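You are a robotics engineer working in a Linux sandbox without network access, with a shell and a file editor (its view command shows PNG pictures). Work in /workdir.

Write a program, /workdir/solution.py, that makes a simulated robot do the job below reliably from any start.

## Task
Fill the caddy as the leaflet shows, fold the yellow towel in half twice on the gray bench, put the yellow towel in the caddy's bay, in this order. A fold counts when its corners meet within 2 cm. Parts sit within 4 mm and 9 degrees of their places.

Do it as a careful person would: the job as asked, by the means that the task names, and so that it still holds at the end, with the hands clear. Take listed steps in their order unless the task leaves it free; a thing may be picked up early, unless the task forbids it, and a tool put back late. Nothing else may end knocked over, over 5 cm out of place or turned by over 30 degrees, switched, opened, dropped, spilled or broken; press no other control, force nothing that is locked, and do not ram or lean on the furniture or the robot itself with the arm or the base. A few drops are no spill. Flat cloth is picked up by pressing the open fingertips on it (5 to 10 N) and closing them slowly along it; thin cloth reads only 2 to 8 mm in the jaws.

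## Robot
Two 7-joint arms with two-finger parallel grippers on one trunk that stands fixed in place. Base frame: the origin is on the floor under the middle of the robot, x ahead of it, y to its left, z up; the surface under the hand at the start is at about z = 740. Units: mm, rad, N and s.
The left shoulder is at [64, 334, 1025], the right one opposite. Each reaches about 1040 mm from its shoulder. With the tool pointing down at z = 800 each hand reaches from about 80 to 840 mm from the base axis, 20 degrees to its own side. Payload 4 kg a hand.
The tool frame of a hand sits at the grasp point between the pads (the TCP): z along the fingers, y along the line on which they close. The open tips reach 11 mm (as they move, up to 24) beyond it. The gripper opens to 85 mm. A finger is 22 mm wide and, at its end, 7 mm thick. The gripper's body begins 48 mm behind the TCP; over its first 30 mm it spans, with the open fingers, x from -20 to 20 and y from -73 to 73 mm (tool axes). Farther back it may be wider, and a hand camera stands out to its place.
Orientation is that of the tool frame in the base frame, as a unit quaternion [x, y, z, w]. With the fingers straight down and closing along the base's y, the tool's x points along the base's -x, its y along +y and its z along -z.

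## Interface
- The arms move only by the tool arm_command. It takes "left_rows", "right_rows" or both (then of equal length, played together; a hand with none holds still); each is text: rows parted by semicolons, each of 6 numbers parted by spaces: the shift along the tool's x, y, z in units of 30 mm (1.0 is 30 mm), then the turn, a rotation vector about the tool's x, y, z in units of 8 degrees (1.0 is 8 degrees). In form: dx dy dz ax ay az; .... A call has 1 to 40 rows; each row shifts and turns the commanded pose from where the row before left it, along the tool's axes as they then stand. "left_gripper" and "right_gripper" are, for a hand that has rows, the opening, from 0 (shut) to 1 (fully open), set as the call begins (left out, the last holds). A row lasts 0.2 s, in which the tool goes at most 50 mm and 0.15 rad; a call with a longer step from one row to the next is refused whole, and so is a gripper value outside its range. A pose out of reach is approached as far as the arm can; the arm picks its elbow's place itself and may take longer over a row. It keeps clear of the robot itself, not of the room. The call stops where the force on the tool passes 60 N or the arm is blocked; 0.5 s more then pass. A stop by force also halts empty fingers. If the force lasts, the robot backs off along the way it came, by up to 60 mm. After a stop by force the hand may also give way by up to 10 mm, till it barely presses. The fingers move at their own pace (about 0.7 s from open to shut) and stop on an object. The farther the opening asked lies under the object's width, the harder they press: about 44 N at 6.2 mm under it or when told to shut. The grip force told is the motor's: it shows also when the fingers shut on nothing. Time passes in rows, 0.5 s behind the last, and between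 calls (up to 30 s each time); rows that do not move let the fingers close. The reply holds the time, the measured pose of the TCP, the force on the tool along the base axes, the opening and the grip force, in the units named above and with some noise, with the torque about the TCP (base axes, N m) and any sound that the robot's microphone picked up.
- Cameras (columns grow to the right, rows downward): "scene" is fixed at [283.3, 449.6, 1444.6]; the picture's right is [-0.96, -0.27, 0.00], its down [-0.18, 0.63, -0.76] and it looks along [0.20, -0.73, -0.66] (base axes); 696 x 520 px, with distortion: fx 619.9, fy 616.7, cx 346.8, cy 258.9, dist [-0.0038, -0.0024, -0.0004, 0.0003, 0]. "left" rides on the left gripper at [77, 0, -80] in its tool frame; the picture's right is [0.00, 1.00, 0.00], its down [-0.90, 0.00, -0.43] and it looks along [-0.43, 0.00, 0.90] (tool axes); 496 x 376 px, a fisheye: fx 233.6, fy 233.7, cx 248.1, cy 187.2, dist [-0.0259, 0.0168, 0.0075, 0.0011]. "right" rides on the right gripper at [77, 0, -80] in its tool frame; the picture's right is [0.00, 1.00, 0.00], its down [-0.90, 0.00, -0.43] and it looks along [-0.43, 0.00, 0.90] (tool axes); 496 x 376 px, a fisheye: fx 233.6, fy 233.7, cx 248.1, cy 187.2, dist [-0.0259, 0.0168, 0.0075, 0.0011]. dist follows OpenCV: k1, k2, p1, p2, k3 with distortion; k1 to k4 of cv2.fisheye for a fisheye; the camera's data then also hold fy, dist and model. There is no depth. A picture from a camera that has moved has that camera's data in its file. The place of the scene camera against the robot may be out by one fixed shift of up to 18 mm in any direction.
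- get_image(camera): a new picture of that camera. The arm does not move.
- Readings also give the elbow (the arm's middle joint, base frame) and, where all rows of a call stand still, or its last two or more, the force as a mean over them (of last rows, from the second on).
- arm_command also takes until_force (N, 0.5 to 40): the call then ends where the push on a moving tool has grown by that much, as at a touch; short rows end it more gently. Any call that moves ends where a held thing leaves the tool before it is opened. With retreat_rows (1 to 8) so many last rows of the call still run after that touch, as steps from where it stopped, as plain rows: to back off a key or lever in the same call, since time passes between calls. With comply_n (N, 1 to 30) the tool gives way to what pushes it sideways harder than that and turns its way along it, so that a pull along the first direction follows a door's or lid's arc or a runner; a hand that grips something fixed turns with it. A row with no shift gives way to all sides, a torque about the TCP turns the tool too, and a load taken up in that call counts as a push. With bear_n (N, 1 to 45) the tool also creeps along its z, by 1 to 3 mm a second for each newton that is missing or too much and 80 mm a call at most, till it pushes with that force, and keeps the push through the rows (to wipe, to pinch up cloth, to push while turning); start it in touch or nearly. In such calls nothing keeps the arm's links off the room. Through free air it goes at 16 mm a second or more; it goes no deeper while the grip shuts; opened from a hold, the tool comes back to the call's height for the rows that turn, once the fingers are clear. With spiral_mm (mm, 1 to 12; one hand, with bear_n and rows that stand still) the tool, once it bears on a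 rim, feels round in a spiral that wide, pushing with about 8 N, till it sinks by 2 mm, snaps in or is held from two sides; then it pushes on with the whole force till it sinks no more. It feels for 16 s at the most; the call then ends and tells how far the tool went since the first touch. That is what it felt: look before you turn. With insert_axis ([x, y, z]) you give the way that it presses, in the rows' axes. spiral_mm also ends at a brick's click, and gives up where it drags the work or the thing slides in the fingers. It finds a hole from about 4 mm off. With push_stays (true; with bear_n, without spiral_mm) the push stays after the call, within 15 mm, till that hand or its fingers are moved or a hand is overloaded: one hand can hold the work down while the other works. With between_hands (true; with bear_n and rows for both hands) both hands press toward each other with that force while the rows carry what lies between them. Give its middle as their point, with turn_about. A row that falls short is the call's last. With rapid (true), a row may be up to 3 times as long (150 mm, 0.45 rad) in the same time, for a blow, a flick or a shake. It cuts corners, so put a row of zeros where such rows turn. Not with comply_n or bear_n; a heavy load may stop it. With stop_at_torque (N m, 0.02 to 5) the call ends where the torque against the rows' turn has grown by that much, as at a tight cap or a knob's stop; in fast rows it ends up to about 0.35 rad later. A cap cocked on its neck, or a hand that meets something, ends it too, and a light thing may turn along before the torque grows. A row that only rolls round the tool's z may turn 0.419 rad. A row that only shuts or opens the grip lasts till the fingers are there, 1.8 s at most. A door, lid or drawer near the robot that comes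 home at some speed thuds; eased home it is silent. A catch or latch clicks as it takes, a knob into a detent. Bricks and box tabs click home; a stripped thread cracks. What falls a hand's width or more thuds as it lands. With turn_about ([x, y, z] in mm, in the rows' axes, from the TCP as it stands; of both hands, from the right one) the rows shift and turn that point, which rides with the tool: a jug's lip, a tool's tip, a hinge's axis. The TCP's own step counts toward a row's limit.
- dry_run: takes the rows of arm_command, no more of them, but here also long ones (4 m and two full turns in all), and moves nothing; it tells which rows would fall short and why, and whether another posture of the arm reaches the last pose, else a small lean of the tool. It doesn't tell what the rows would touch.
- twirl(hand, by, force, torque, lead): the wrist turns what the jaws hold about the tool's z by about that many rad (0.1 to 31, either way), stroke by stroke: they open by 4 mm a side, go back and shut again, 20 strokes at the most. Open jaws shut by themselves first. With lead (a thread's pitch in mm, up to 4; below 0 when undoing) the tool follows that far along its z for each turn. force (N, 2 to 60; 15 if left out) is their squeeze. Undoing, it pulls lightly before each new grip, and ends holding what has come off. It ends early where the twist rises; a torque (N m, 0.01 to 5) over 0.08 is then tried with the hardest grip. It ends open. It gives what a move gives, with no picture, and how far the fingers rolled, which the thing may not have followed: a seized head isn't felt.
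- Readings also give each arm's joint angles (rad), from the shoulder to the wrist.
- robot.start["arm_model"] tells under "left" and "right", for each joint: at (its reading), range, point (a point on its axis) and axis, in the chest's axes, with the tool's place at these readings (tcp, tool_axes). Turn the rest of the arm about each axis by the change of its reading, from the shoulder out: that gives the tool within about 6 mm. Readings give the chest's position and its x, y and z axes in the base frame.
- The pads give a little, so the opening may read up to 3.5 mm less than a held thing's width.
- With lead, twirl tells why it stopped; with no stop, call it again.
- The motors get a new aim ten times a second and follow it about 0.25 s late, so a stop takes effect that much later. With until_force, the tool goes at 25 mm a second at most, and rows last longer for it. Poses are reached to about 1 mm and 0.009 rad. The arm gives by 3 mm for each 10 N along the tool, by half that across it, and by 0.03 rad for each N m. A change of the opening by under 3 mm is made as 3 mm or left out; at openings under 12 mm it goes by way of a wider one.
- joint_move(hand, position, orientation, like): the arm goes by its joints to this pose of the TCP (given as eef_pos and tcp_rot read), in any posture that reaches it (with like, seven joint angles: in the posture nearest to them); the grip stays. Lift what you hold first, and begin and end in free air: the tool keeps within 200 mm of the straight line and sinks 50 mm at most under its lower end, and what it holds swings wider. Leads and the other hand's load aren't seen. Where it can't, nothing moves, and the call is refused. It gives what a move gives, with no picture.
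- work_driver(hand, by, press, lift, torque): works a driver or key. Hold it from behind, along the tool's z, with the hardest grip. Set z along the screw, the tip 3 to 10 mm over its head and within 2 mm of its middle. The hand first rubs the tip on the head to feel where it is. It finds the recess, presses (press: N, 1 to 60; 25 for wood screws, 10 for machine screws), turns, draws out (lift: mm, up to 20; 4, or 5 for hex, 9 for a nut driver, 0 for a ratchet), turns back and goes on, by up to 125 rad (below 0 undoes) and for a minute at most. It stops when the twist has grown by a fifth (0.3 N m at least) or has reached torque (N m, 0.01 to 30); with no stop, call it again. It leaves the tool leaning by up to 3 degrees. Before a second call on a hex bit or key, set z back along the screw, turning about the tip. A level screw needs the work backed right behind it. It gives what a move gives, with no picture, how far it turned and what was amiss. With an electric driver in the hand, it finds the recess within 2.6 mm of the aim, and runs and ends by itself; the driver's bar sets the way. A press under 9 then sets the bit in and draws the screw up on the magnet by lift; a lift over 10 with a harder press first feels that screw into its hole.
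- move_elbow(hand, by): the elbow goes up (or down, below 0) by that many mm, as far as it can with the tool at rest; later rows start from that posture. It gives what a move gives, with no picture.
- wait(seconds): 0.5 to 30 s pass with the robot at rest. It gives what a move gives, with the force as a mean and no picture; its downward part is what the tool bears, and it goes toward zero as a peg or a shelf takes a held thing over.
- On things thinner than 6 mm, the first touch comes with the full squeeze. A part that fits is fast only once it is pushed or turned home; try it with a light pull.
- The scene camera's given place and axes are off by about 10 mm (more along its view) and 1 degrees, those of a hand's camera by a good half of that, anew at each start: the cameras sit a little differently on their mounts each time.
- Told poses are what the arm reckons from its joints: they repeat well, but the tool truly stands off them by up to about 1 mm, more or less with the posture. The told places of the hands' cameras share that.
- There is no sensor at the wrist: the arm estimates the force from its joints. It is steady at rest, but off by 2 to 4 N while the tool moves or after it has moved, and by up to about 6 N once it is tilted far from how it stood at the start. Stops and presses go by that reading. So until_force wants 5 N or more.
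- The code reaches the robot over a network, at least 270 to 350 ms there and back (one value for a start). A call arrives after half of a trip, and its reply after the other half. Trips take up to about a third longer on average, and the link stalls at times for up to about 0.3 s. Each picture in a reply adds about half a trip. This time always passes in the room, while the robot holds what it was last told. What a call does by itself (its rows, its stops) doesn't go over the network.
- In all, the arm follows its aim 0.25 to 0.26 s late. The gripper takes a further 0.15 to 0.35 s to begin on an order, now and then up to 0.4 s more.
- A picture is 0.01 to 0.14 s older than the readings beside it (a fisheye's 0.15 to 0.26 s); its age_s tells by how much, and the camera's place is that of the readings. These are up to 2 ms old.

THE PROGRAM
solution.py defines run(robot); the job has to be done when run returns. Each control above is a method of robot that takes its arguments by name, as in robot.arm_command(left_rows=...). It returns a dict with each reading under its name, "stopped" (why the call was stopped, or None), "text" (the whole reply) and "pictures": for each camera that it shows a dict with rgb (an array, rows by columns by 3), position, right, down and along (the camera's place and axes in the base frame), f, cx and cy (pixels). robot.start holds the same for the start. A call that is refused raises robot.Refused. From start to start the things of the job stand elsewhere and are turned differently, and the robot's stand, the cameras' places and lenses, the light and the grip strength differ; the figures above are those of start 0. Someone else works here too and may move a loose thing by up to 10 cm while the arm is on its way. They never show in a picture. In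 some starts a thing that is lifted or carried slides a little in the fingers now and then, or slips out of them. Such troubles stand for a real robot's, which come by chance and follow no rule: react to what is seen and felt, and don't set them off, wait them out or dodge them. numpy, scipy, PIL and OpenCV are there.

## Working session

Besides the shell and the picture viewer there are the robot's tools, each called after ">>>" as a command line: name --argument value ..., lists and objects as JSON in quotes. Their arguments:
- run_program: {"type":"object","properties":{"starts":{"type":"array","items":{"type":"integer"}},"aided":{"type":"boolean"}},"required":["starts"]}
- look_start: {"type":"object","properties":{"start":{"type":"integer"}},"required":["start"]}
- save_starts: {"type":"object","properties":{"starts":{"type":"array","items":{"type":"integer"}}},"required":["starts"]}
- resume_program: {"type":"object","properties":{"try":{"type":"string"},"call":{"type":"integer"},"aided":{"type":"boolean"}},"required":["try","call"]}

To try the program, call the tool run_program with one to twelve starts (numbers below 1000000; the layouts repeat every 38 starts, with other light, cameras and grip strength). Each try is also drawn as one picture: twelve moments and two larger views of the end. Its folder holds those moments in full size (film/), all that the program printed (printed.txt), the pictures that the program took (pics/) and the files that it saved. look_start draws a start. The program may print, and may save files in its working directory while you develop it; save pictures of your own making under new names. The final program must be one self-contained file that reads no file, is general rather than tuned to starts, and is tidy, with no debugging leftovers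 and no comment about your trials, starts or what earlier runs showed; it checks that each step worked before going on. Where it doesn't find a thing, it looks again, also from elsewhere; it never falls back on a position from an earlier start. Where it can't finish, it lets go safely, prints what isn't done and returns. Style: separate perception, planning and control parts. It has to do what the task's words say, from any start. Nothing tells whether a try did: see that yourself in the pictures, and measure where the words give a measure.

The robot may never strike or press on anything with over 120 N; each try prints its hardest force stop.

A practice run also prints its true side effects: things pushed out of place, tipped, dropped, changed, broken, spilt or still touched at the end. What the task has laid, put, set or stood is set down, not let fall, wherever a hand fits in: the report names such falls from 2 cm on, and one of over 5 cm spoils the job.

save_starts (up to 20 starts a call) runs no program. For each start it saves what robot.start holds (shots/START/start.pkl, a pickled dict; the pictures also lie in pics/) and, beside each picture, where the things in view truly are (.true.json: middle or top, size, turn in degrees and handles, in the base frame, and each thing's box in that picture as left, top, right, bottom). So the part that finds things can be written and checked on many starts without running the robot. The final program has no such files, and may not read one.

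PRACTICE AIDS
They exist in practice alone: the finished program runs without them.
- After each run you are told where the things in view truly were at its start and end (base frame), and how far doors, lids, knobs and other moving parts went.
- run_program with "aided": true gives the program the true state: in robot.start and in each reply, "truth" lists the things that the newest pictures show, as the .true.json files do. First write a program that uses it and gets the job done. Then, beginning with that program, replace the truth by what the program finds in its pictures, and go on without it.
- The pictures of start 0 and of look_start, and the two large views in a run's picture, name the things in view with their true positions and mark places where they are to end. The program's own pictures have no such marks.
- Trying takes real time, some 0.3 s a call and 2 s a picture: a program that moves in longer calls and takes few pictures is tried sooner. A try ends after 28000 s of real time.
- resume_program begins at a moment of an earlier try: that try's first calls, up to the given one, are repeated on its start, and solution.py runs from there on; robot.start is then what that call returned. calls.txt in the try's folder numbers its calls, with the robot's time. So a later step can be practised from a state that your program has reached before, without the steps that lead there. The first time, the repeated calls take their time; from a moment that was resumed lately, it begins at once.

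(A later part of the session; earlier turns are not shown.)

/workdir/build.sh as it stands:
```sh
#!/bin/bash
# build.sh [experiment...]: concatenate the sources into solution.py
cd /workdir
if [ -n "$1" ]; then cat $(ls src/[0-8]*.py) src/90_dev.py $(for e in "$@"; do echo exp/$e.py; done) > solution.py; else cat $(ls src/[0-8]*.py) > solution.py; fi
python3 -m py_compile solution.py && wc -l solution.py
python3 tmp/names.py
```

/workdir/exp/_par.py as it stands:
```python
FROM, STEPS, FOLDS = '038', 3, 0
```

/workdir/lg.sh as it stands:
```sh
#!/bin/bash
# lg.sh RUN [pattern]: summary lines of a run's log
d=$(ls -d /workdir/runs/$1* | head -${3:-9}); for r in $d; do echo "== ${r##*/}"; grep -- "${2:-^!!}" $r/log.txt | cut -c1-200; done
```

```bash
cd /workdir && ./lg.sh 048_start20; ./lg.sh 048_start33
```

```text
== 048_start20
!!   look#20 area 0.22 cut 0 flaws [175,180] C [[166,-20,1],[132,57,28],[265,-7,1],[258,-115,1]]
!! STEP open_out #20 t44.1
!!   pinch r w2.4 at[144,45] corner 20
!!   tip [-47,-5,-357] true [-33,-8,-388]
!!   caught l w1.6 L362 corner3 [31,3,15] z [1141,1390,1122,1007]
!!   tip [-5,-62,-300] true [7,-69,-322]
!!   caught r w1.6 L304 corner1 [18,0,0] z [1220,1078,1169,1366]
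!!   look#53 area 0.49 cut 66 flaws [101,31] C [[142,226,1],[327,4,9],[108,202,1],[294,411,21]]
!!   MISS#59 op28.0 r w0.0 lean2
!!   pinch r w2.4 at[128,206] corner 12
!!   look#73 area 0.79 cut 0 flaws [6,31] C [[218,385,3],[72,129,7],[357,12,15],[356,302,11]]
!! STEP lay_anew #73 t168.0
!!   pinch l w1.6 at[227,366] corner 12 r w2.0 at[94,133] corner 18
!!   panel#87 f0 m0.58 [495,74] 4 L [312.3 310.1] W [294.4 294.5] stray [2,2,3,5] blunt [1,2,2,4] C [[157,149,3],[162,-142,1],[-156,-147,1],[-158,149,1]] [291,296,315,318]
!! STEP fold_sheet #87 t204.9
!!   pinch l w9.2 at[204,275] corner 130 r w2.4 at[222,8] corner 139
!!     pinched#98 w9.2/2.4 [[137,151,3],[144,-143,1],[-138,-143,1],[-128,154,1]]
!!     hang#99 w2.8/2.4 [[14,147,35],[9,-142,33],[0,-141,41],[-8,155,57]]
!!     laid#100 w2.8/2.4 [[-130,153,6],[-143,-138,2],[-142,-139,4],[-118,158,2]]
!!     released#102 w15.9/16.4 [[-144,153,6],[-157,-138,2],[-156,-139,4],[-132,158,2]]
!!   panel#105 f1 m0.64 [485,53] 26 L [295.5 297.6] W [154.9 153.9] stray [2,1,6,6] blunt [3,1,2,6] C [[145,79,6],[-146,79,2],[-146,78,4],[151,67,2]] [2,13]
!! STEP fold_strip #105 t251.2
!!   variant 55
!!   pinch l w10.0 at[177,174] corner 122 r w3.2 at[231,61] corner 186
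!!     pinched#114 w10.0/3.2 [[131,81,5],[-124,77,2],[-121,79,3],[134,71,3]]
!!     hang#116 w9.6/2.8 [[13,27,1],[-32,-45,1],[1,73,50],[10,70,30]]
!!     laid#118 w9.6/3.2 [[-129,13,1],[-171,-24,1],[-119,78,3],[-127,77,3]]
!!     dragged#119 w9.6/3.2 [[-136,11,1],[-172,-24,1],[-120,79,2],[-131,75,4]]
!!     released#122 w15.6/16.4 [[-154,13,1],[-190,-22,1],[-135,83,2],[-148,78,4]]
!!   panel#128 f2 m2.24 [450,36] 12 L [165.3 160.3] W [176.8 163.7] stray [18,22,18,18] blunt [23,0,31,5] C [[-65,33,1],[-108,6,1],[-32,97,2],[-45,95,4]] [119]
!! STEP open_out #128 t305.2
!!   pinch r w2.4 at[127,25] corner 84
!!   tip [18,21,-294] true [37,37,-318]
!!   caught l w2.4 L295 corner0 [24,-1,-5] z [1079,1278,1294,1078]
!!   tip [-19,-63,-232] true [-35,62,-222]
!!   caught r w2.4 L236 corner1 [-16,46,116] z [1381,1172,1187,1373]
!!   tip [-42,56,-217] true [-25,49,-232]
!!   caught l w2.4 L222 corner3 [15,0,26] z [1166,1336,1331,1164]
!!   tip [-24,-49,-222] true [2,63,-198]
!!   caught r w2.4 L225 corner2 [-41,14,117] z [1383,1201,1205,1380]
!!   tip [9,74,-207] true [-10,39,-213]
!!   caught l w1.6 L215 corner3 [4,0,25] z [1183,1351,1323,1183]
!! towel: no two opposite corners were found
!!   look#202 area 0.30 cut 0 flaws [177,119] C [[104,174,1],[134,167,1],[166,164,1],[245,110,7]]
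!! STEP open_out #202 t453.3
!!   pinch r w2.4 at[25,168] corner 67
!!   tip [-44,53,-214] true [-4,45,-233]
!!   tip [-43,48,-213] true [-17,36,-233]
!!   caught l w1.6 L216 corner0 [2,0,-15] z [1183,1320,1253,1163]
!!   tip [-10,-56,-246] true [59,-7,-249]
!!   caught r w2.4 L249 corner2 [-54,-60,31] z [1423,1146,1202,1376]
!!   tip [-29,1,-258] true [-24,12,-288]
!!   caught l w1.6 L260 corner3 [31,1,0] z [1169,1365,1227,1108]
!!   tip [-9,-57,-232] true [41,-14,-237]
!!   caught r w2.4 L234 corner1 [2,2,67] z [1430,1158,1253,1366]
!!   tip [-36,-11,-267] true [-33,-3,-292]
!!   caught l w1.6 L270 corner3 [29,1,-3] z [1183,1382,1242,1102]
!! towel: no two opposite corners were found
!! STEP fetch #281 t600.4
!!   look#284 area 0.28 cut 0 flaws [217,91] C [[195,142,3],[80,157,1],[136,160,21],[287,127,1]]
!!   pinch r w3.6 at[28,180] corner 43
!!   look#298 area 0.22 cut 0 flaws [164,106] C [[250,159,10],[315,91,9],[156,160,1],[167,124,1]]
!! STEP open_out #298 t639.4
!!   pinch r w4.4 at[146,144] corner 9
!!   tip [-13,-28,-309] true [-2,-21,-337]
!!   caught l w1.6 L312 corner0 [29,1,5] z [1059,1174,1385,1206]
!!   tip [-17,-34,-306] true [-29,-29,-328]
!!   caught r w2.0 L308 corner2 [20,2,-7] z [1367,1199,1071,1191]
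!!   tip [8,53,-294] true [16,56,-321]
!!   caught l w1.6 L296 corner0 [28,1,2] z [1075,1177,1377,1213]
!!   look#343 area 0.43 cut 87 flaws [102,251] C [[289,405,34],[99,207,9],[286,2,1],[159,186,8]]
!!   pinch r w2.0 at[119,211] corner 16
!!   look#356 area 0.60 cut 0 flaws [210,26] C [[346,284,1],[331,2,1],[33,104,5],[264,199,1]]
!! FAILED 
== 048_start33
!!   look#20 area 0.23 cut 0 flaws [193,204] C [[215,-44,1],[152,8,23],[289,9,7],[297,-117,27]]
!! STEP fetch #20 t43.7
!!   look#22 area 0.21 cut 0 flaws [197,208] C [[215,-44,1],[152,8,23],[289,9,7],[297,-117,27]]
!!   pinch r w3.7 at[182,-3] corner 12
!!   look#33 area 0.42 cut 0 flaws [221,46] C [[301,140,1],[371,54,18],[211,143,33],[75,138,1]]
!! STEP open_out #33 t74.0
!!   pinch r w3.1 at[77,118] corner 26
!!   tip [5,40,-283] true [9,39,-309]
!!   caught l w8.2 L284 corner1 [27,-6,4] z [1158,1087,1212,1367]
!!   tip [-22,-44,-276] true [-9,-51,-271]
!!   caught r w2.0 L277 corner3 [-8,-31,33] z [1235,1370,1148,1126]
!!   look#66 area 0.48 cut 77 flaws [207,99] C [[128,260,2],[286,393,26],[102,150,9],[271,39,1]]
!!   MISS#72 op28.0 r w0.0 lean2
!!   pinch r w2.4 at[149,262] corner 13
!!   look#84 area 0.48 cut 0 flaws [197,30] C [[341,9,14],[324,260,22],[236,196,1],[91,81,15]]
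!! STEP open_out #84 t196.5
!!   pinch r w3.7 at[93,83] corner 11
!!   tip [-15,-2,-327] true [-11,-7,-349]
!!   caught l w1.7 L329 corner1 [17,-1,25] z [1143,1050,1181,1400]
!!   tip [3,-67,-300] true [-3,-75,-320]
!!   caught r w2.0 L304 corner3 [22,4,-7] z [1225,1378,1164,1076]
!!   tip [-5,71,-288] true [-9,62,-309]
!!   caught l w2.0 L293 corner1 [12,0,16] z [1181,1095,1224,1376]
!!   look#131 area 0.50 cut 49 flaws [237,39] C [[119,225,1],[290,389,20],[98,156,2],[326,12,16]]
!!   pinch r w1.4 at[116,165] corner 14
!!   panel#144 f0 m0.93 [497,123] -15 L [288.4 291.6] W [305.9 310.6] stray [2,4,8,6] blunt [2,3,8,5] C [[-137,156,3],[154,151,1],[143,-153,1],[-137,-149,19]] [281,291,304,305]
!! STEP fold_sheet #144 t337.1
!!   pinch l w2.4 at[252,328] corner 116 r w2.4 at[180,57] corner 108
!!     pinched#153 w2.4/2.4 [[-115,153,3],[135,151,1],[122,-164,1],[-107,-151,20]]
!!     hang#154 w2.4/2.4 [[-9,153,51],[-6,147,21],[3,-164,37],[-10,-156,58]]
!!     laid#155 w2.4/2.4 [[-108,157,5],[-134,152,7],[-124,-163,4],[-107,-151,19]]
!!     released#157 w16.3/16.3 [[-123,158,5],[-149,153,7],[-140,-161,4],[-124,-150,16]]
!!   panel#160 f1 m1.05 [477,51] 28 L [313.9 311.1] W [156.5 141.5] stray [3,3,5,3] blunt [4,4,2,2] C [[160,48,5],[155,74,7],[-159,66,4],[-149,51,16]] [23,26]
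!! STEP fold_strip #160 t377.9
!!   variant 85
!!   pinch l w4.4 at[168,167] corner 105 r w3.1 at[223,62] corner 156
!!     pinched#166 w4.4/3.1 [[124,55,6],[121,80,7],[-119,71,4],[-104,57,16]]
!!     hang#168 w4.4/3.1 [[14,57,35],[6,73,34],[-6,63,37],[-15,58,60]]
!!     laid#170 w4.4/3.1 [[-116,52,1],[-122,71,1],[-125,62,8],[-105,57,19]]
!!     dragged#171 w4.4/3.1 [[-119,50,1],[-125,68,1],[-127,60,8],[-106,56,19]]
!!     released#174 w16.3/16.0 [[-137,53,1],[-143,71,1],[-145,63,8],[-124,58,19]]
!!   panel#180 f2 m1.31 [474,42] 6 L [157.2 153.1] W [142.6 153.8] stray [14,5,5,13] blunt [16,6,3,2] C [[-71,58,1],[-75,76,1],[-78,69,8],[-58,62,19]] [29]
!! STEP open_out #180 t423.3
!!   pinch r w3.1 at[142,48] corner 103
!!   tip [-17,69,-280] true [-32,78,-302]
!!   caught l w1.7 L285 corner1 [24,0,-6] z [1095,1093,1337,1327]
!!   tip [-14,18,-318] true [-10,18,-349]
!!   caught r w1.7 L321 corner3 [30,-6,26] z [1163,1374,1175,1047]
!!   tip [-17,66,-291] true [-12,59,-313]
!!   caught l w1.7 L295 corner1 [17,0,-7] z [1219,1089,1188,1365]
!!   look#225 area 0.53 cut 77 flaws [268,61] C [[137,165,1],[290,395,43],[96,189,1],[296,-9,1]]
!!   pinch r w1.7 at[114,196] corner 7
!!   panel#238 f0 m2.01 [517,94] -4 L [294.  282.5] W [292.9 314.3] stray [6,7,6,12] blunt [3,6,10,3] C [[-138,155,1],[147,149,7],[148,-141,6],[-133,-152,18]] [281,285,291,308]
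!! STEP lay_anew #238 t556.5
!!   pinch l w2.4 at[125,310] corner 13 r w3.7 at[106,32] corner 14
!!   panel#252 f0 m0.60 [483,96] -1 L [292.9 288.6] W [314.1 309.8] stray [2,2,5,4] blunt [1,3,3,7] C [[145,156,9],[-146,157,1],[-145,-155,1],[146,-152,2]] [291,291,308,312]
!! STEP fold_sheet #252 t596.7
!!   pinch l w2.7 at[204,306] corner 117 r w2.7 at[198,22] corner 115
!!     pinched#261 w2.7/2.7 [[117,165,9],[-115,160,1],[-115,-153,1],[129,-145,2]]
!!     hang#262 w2.7/2.7 [[21,154,38],[5,154,49],[-16,-158,56],[10,-154,36]]
!!     laid#263 w2.7/2.7 [[-95,160,1],[-115,156,1],[-112,-155,5],[-109,-145,1]]
!!     released#265 w15.6/16.0 [[-111,162,1],[-129,159,1],[-129,-151,7],[-125,-142,1]]
!!   panel#269 f1 m0.89 [484,44] 29 L [314.8 313.4] W [132.4 131.4] stray [4,8,7,4] blunt [6,3,10,3] C [[161,43,1],[158,62,1],[-152,65,7],[-143,61,1]] [12,19]
!! STEP fold_strip #269 t640.1
!!   variant 70
!!   pinch l w5.1 at[176,152] corner 114 r w3.7 at[228,63] corner 161
!!     pinched#282 w5.1/3.7 [[143,33,1],[126,64,1],[-127,62,5],[-115,59,1]]
!!     hang#284 w4.8/3.7 [[-11,27,11],[-3,59,41],[-27,70,54],[-16,70,54]]
!!     laid#286 w5.1/3.7 [[-153,33,13],[-113,60,1],[-124,68,11],[-118,63,5]]
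!!     dragged#287 w5.4/4.1 [[-154,34,13],[-118,59,1],[-123,68,9],[-118,62,3]]
!!     released#290 w16.3/16.0 [[-156,24,13],[-121,49,1],[-126,58,8],[-120,52,2]]
!!   panel#296 f2 m2.90 [472,30] 2 L [184.6 143. ] W [144.1 136.5] stray [19,19,6,3] blunt [5,26,3,4] C [[-94,38,13],[-58,61,1],[-62,71,8],[-56,64,2]] [47]
!! STEP stow #296 t702.9
!!   pinch r w4.1 at[223,100] corner 110
!!   look#308 area 0.25 cut 0 flaws [162,174] C [[250,-124,20],[277,-149,8],[290,-167,16],[280,-159,13]]
!! DONE 59 [[82,97,20],[110,73,8],[123,55,16],[113,63,13]]
```

```bash
cd /workdir && cat tmp/mv.py && grep -n "img left" runs/048_start21/log.txt | tr '\n' ' ' && python3 tmp/mv.py 4 0.9 048_start21:180,182,185,188 048_start10:253,255,258,261 048_start20:115,117,120,123 048_start33:283,285,288,291
```

```text
import sys; sys.path.insert(0,'/workdir')
from dev import *
# mv.py cols scale run:slice ...
ims=[];L=[]
for a in sys.argv[3:]:
    run,ns=a.split(':',1); V=views(run)
    V=eval('V['+ns+']') if ':' in ns else [v for v in V if v.n in eval(ns+',')]
    ims+=[v.rgb for v in V]; L+=[f'{run[4:]} {v.side[0]}{v.n}' for v in V]
show(ims,int(sys.argv[1]),float(sys.argv[2]),L)
36:#32 img left 38:#34 img left 40:#36 img left 132:#109 img left 134:#111 img left 136:#113 img left 160:#133 img left 162:#135 img left 164:#137 img left 223:#180 img left 226:#182 img left 231:#185 img left 235:#188 img left 303:#242 img left 305:#244 img left 307:#246 img left 331:#266 img left 333:#268 img left 335:#270 img left 
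```

View /workdir/tmp/m.png

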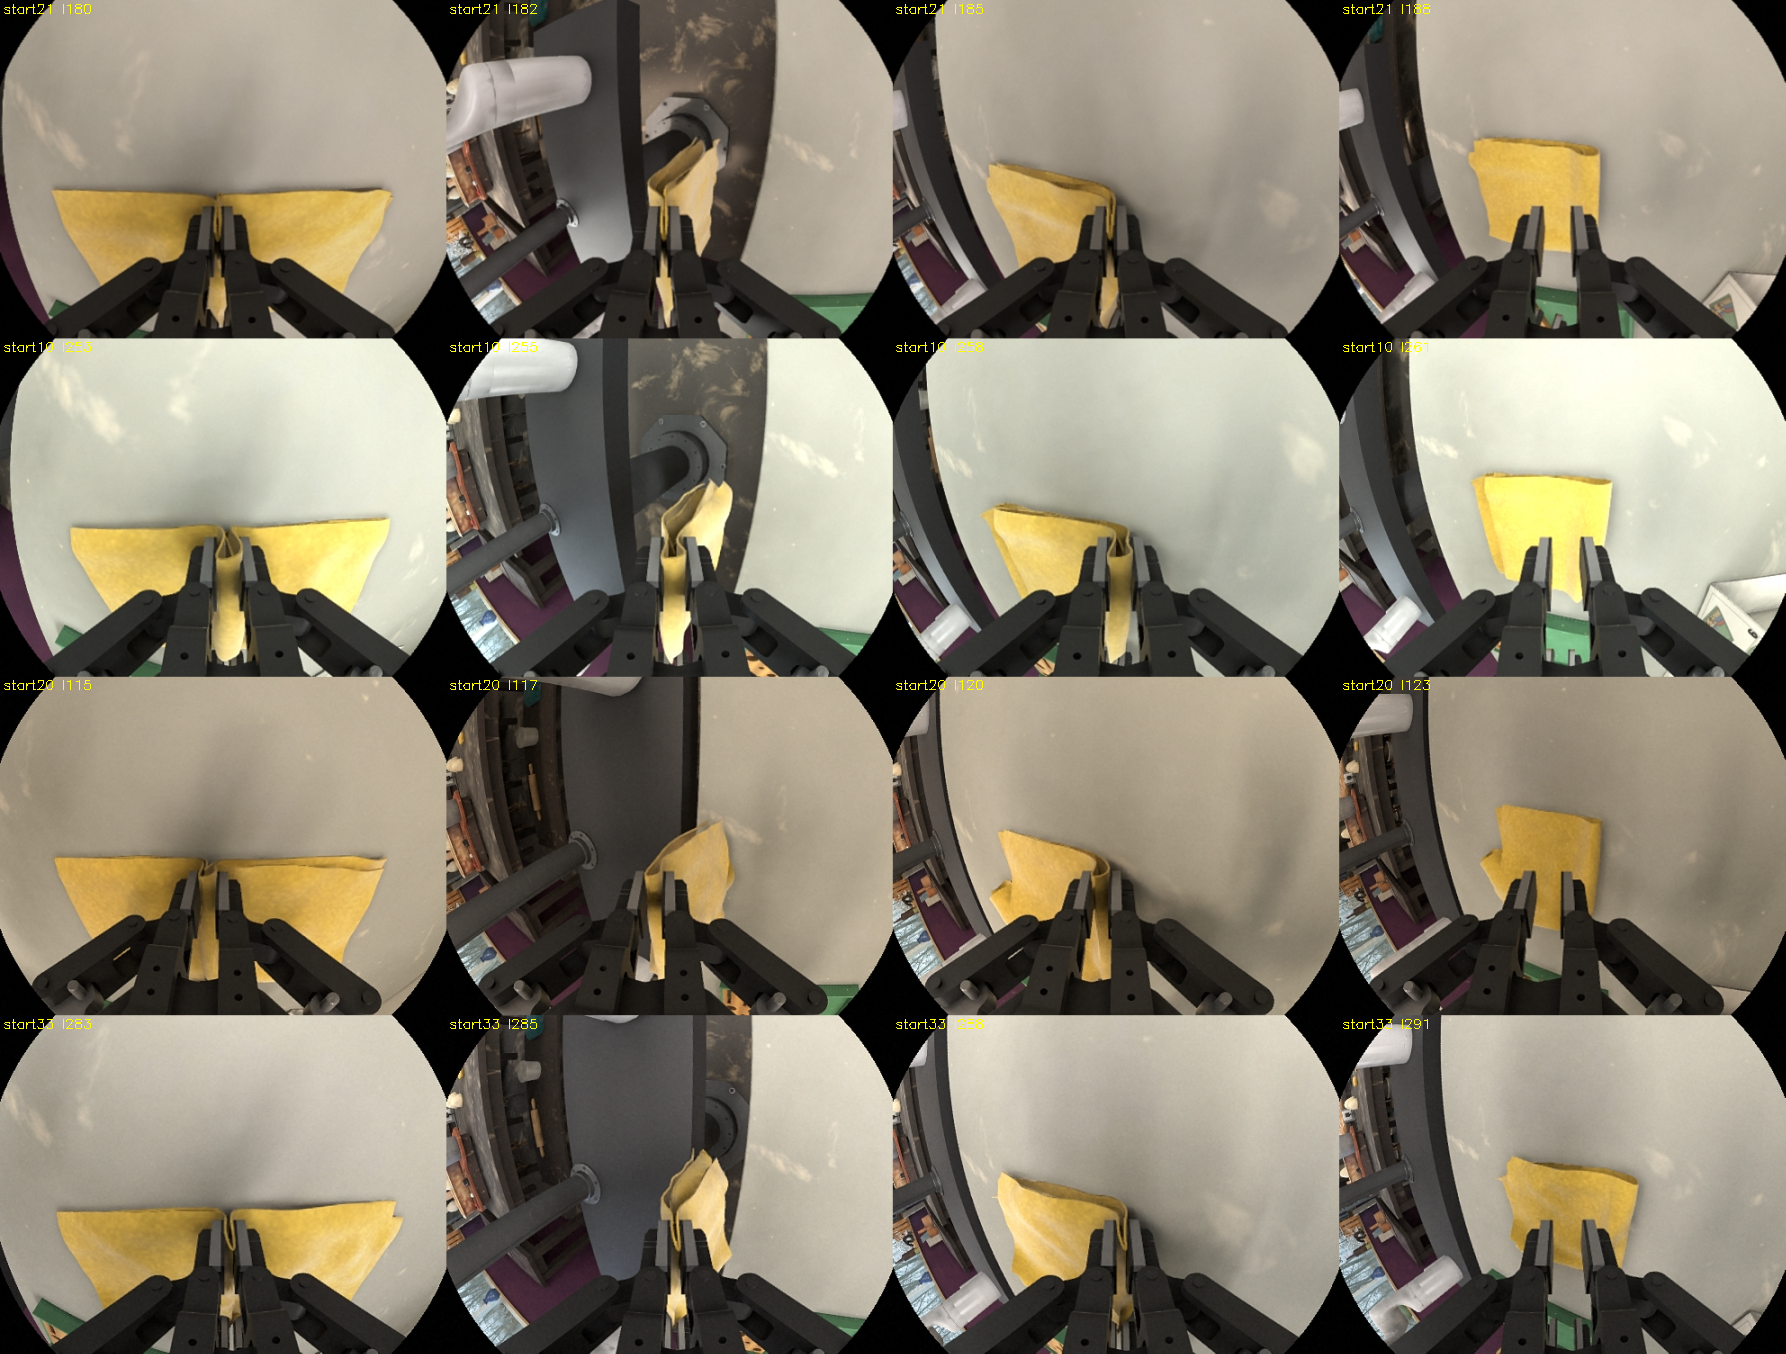

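```bash
cd /workdir && ls runs/*/trace.pkl | tr '\n' ' '; echo; ls runs | tr '\n' ' '; echo; grep -c "STEP fold_" runs/*/log.txt | grep -v ":0"; cat tmp/trace.py; cat rs.sh; cat exp/steps.py; ls runs/048_start10; head -c 1500 runs/048_start10/calls.txt
```

```text
runs/041_start8/trace.pkl runs/042_start7/trace.pkl runs/043_start8/trace.pkl runs/044_start7/trace.pkl runs/045_start13/trace.pkl runs/045_start26/trace.pkl runs/045_start3/trace.pkl runs/045_start9/trace.pkl runs/046_start13/trace.pkl runs/046_start22/trace.pkl runs/046_start29/trace.pkl runs/046_start3/trace.pkl runs/047_start13/trace.pkl runs/047_start22/trace.pkl runs/047_start29/trace.pkl runs/047_start3/trace.pkl runs/048_start10/trace.pkl runs/048_start20/trace.pkl runs/048_start21/trace.pkl runs/048_start33/trace.pkl 
003_start0 004_start0 004_start11 004_start7 005_start0 005_start11 005_start7 006_start0 006_start11 006_start7 007_start0 007_start11 007_start7 008_start0 008_start11 008_start14 008_start7 009_start7 010_start7 011_start0 011_start13 011_start18 011_start2 011_start21 011_start26 011_start29 011_start30 011_start31 011_start4 011_start8 011_start9 012_start29 013_start29 014_start11 015_start0 015_start11 015_start26 015_start9 016_start0 016_start9 017_start0 017_start11 017_start26 017_start9 018_start7 019_start7 020_start7 021_start7 022_start7 023_start7 024_start7 025_start7 026_start7 027_start7 028_start7 029_start7 030_start7 031_start7 032_start7 033_start7 034_start7 035_start13 035_start21 035_start30 035_start7 036_start13 036_start21 036_start30 036_start7 037_start20 037_start21 037_start7 037_start8 038_start20 038_start21 038_start7 038_start8 039_start8 040_start8 041_start8 042_start7 043_start8 044_start7 045_start13 045_start26 045_start3 045_start9 046_start13 046_start22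 046_start29 046_start3 047_start13 047_start22 047_start29 047_start3 048_start10 048_start20 048_start21 048_start33 
runs/040_start8/log.txt:1
runs/041_start8/log.txt:2
runs/042_start7/log.txt:2
runs/043_start8/log.txt:2
runs/044_start7/log.txt:1
runs/046_start29/log.txt:2
runs/047_start13/log.txt:2
runs/047_start22/log.txt:2
runs/047_start29/log.txt:2
runs/048_start10/log.txt:2
runs/048_start20/log.txt:2
runs/048_start21/log.txt:3
runs/048_start33/log.txt:4
import sys; sys.path.insert(0,'/workdir')
from dev import *
# trace.py run first last : corners in the frame between the hands
T=pickle.load(open(glob.glob(f'runs/{sys.argv[1]}*/trace.pkl')[0],'rb'))
I=lambda a: str(np.round(a).astype(int).tolist()).replace(', ',',')
for t in T:
    if int(sys.argv[2])<=t['n']<=int(sys.argv[3]):
        P=[Pose(t[h][0],Rotation.from_quat(t[h][1]).as_matrix()).apply(vec(0,0,fingertip_reach(t[h][2]))) for h in ('left','right')]
        s,half=pair_pinch(*[at_height(p,740) for p in P]); F=Pose(s.point,rot_z(s.direction))
        print(t['n'],t['t'],f'dir{s.direction:.0f} half{half:.0f} z',I([p[2]-740 for p in P]),'w',t['left'][2],t['right'][2],I(F.local(t['C'])))
#!/bin/bash
# rs.sh FROM STEPS FOLDS [exp]: build a resume experiment
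cd /workdir; echo "FROM, STEPS, FOLDS = '$1', $2, $3" > exp/_par.py; ./build.sh _th _par ${4:-tr}
def run(robot):
    spy = Spy(robot); rig = Rig(spy); R = rig.right
    rise_and_park(rig.left); views = sweep(R, SURVEY); caddy = find_caddy(views)
    scene = Scene(find_bench(views), caddy, find_board(views, caddy), find_leaflet(views, caddy))
    calibrate_camera(R, scene, views); log('> mount', R.mount.round(2).tolist(), scene.caddy.p)
    G = Pose(scene.caddy.apply(vec(-95, 0, 140)), hand_down(0)); R.go(G, Relief(scene)); tot = np.zeros(3); p0 = R.pose.p
    log('goal', G.p, p0 - G.p)
    def raw(d, n=1, **k):
        nonlocal tot
        rig.send({R: [np.r_[np.array(d) / n @ G.R / 30, 0, 0, 0]] * n + [np.zeros(6)]}, **k); tot = tot + d
        log('>', np.array(d, float), 'sum', tot, 'measured-sum', R.pose.p - p0 - tot)
    for d in [(0, 0, 0)] * 2 + [(5, 0, 0)] * 3 + [(-5, 0, 0)] * 3 + [(0.3, 0, 0)] * 6 + [(0, -0.4, 0)] * 5 + [(0, 0, -10)] * 3 + [(0.5, 0.5, -8)] * 2 + [(-0.5, -0.5, -8)] * 2 + [(0, 0, 30)] * 2: raw(d)
    for k in range(3): raw((0, 0, -10), until_force=10)
    raw((0, 0, 60), 3)
    for k in range(2): raw((0, 0, 0))
calls.txt
film
film.png
log.txt
pics
printed.txt
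rec.pkl
scene.pkl
solution.py
trace.pkl
1 5.5 s arm_command
2 11.5 s arm_command
3 11.7 s get_image
4 14.5 s arm_command
5 14.8 s get_image
6 17.5 s arm_command
7 17.8 s get_image
8 20.5 s arm_command
9 20.8 s get_image
10 26.0 s arm_command
11 26.3 s get_image
12 29.7 s arm_command
13 29.9 s get_image
14 33.3 s arm_command
15 33.6 s get_image
16 37.0 s arm_command
17 37.3 s get_image
18 41.4 s arm_command
19 44.0 s arm_command
20 44.3 s get_image
21 46.3 s arm_command
22 46.5 s get_image
23 49.1 s arm_command
24 50.2 s arm_command
25 53.0 s arm_command
26 55.0 s arm_command
27 57.8 s arm_command
28 60.8 s arm_command
29 67.2 s arm_command
30 68.6 s arm_command
31 70.8 s arm_command
32 73.2 s arm_command
33 73.4 s get_image
34 78.8 s arm_command
35 79.9 s arm_command
36 82.7 s arm_command
37 84.7 s arm_command
38 90.7 s arm_command
39 92.6 s arm_command
40 94.1 s arm_command
41 97.0 s arm_command
42 102.0 s arm_command
43 105.8 s arm_command
44 106.1 s get_image
45 108.3 s arm_command
46 108.5 s get_image
47 110.3 s arm_command
48 110.6 s get_image
49 113.5 s arm_command
50 116.7 s arm_command
51 121.1 s arm_command
52 123.3 s arm_command
53 124.5 s arm_command
54 126.3 s arm_command
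55 127.9 s arm_command
56 128.2 s get_image
57 130.3 s arm_command
58 130.6 s get_image
59 132.3 s arm_command
60 132.6 s get_image
61 135.2 s arm_command
62 138.8 s arm_command
63 141.8 s arm_command
64 149.2 s arm_command
65 150.8 s arm_command
66 153.2 s arm_command
67 158.8 s arm_command
68 159.1 s get_image
69 161.8 s arm_command
```

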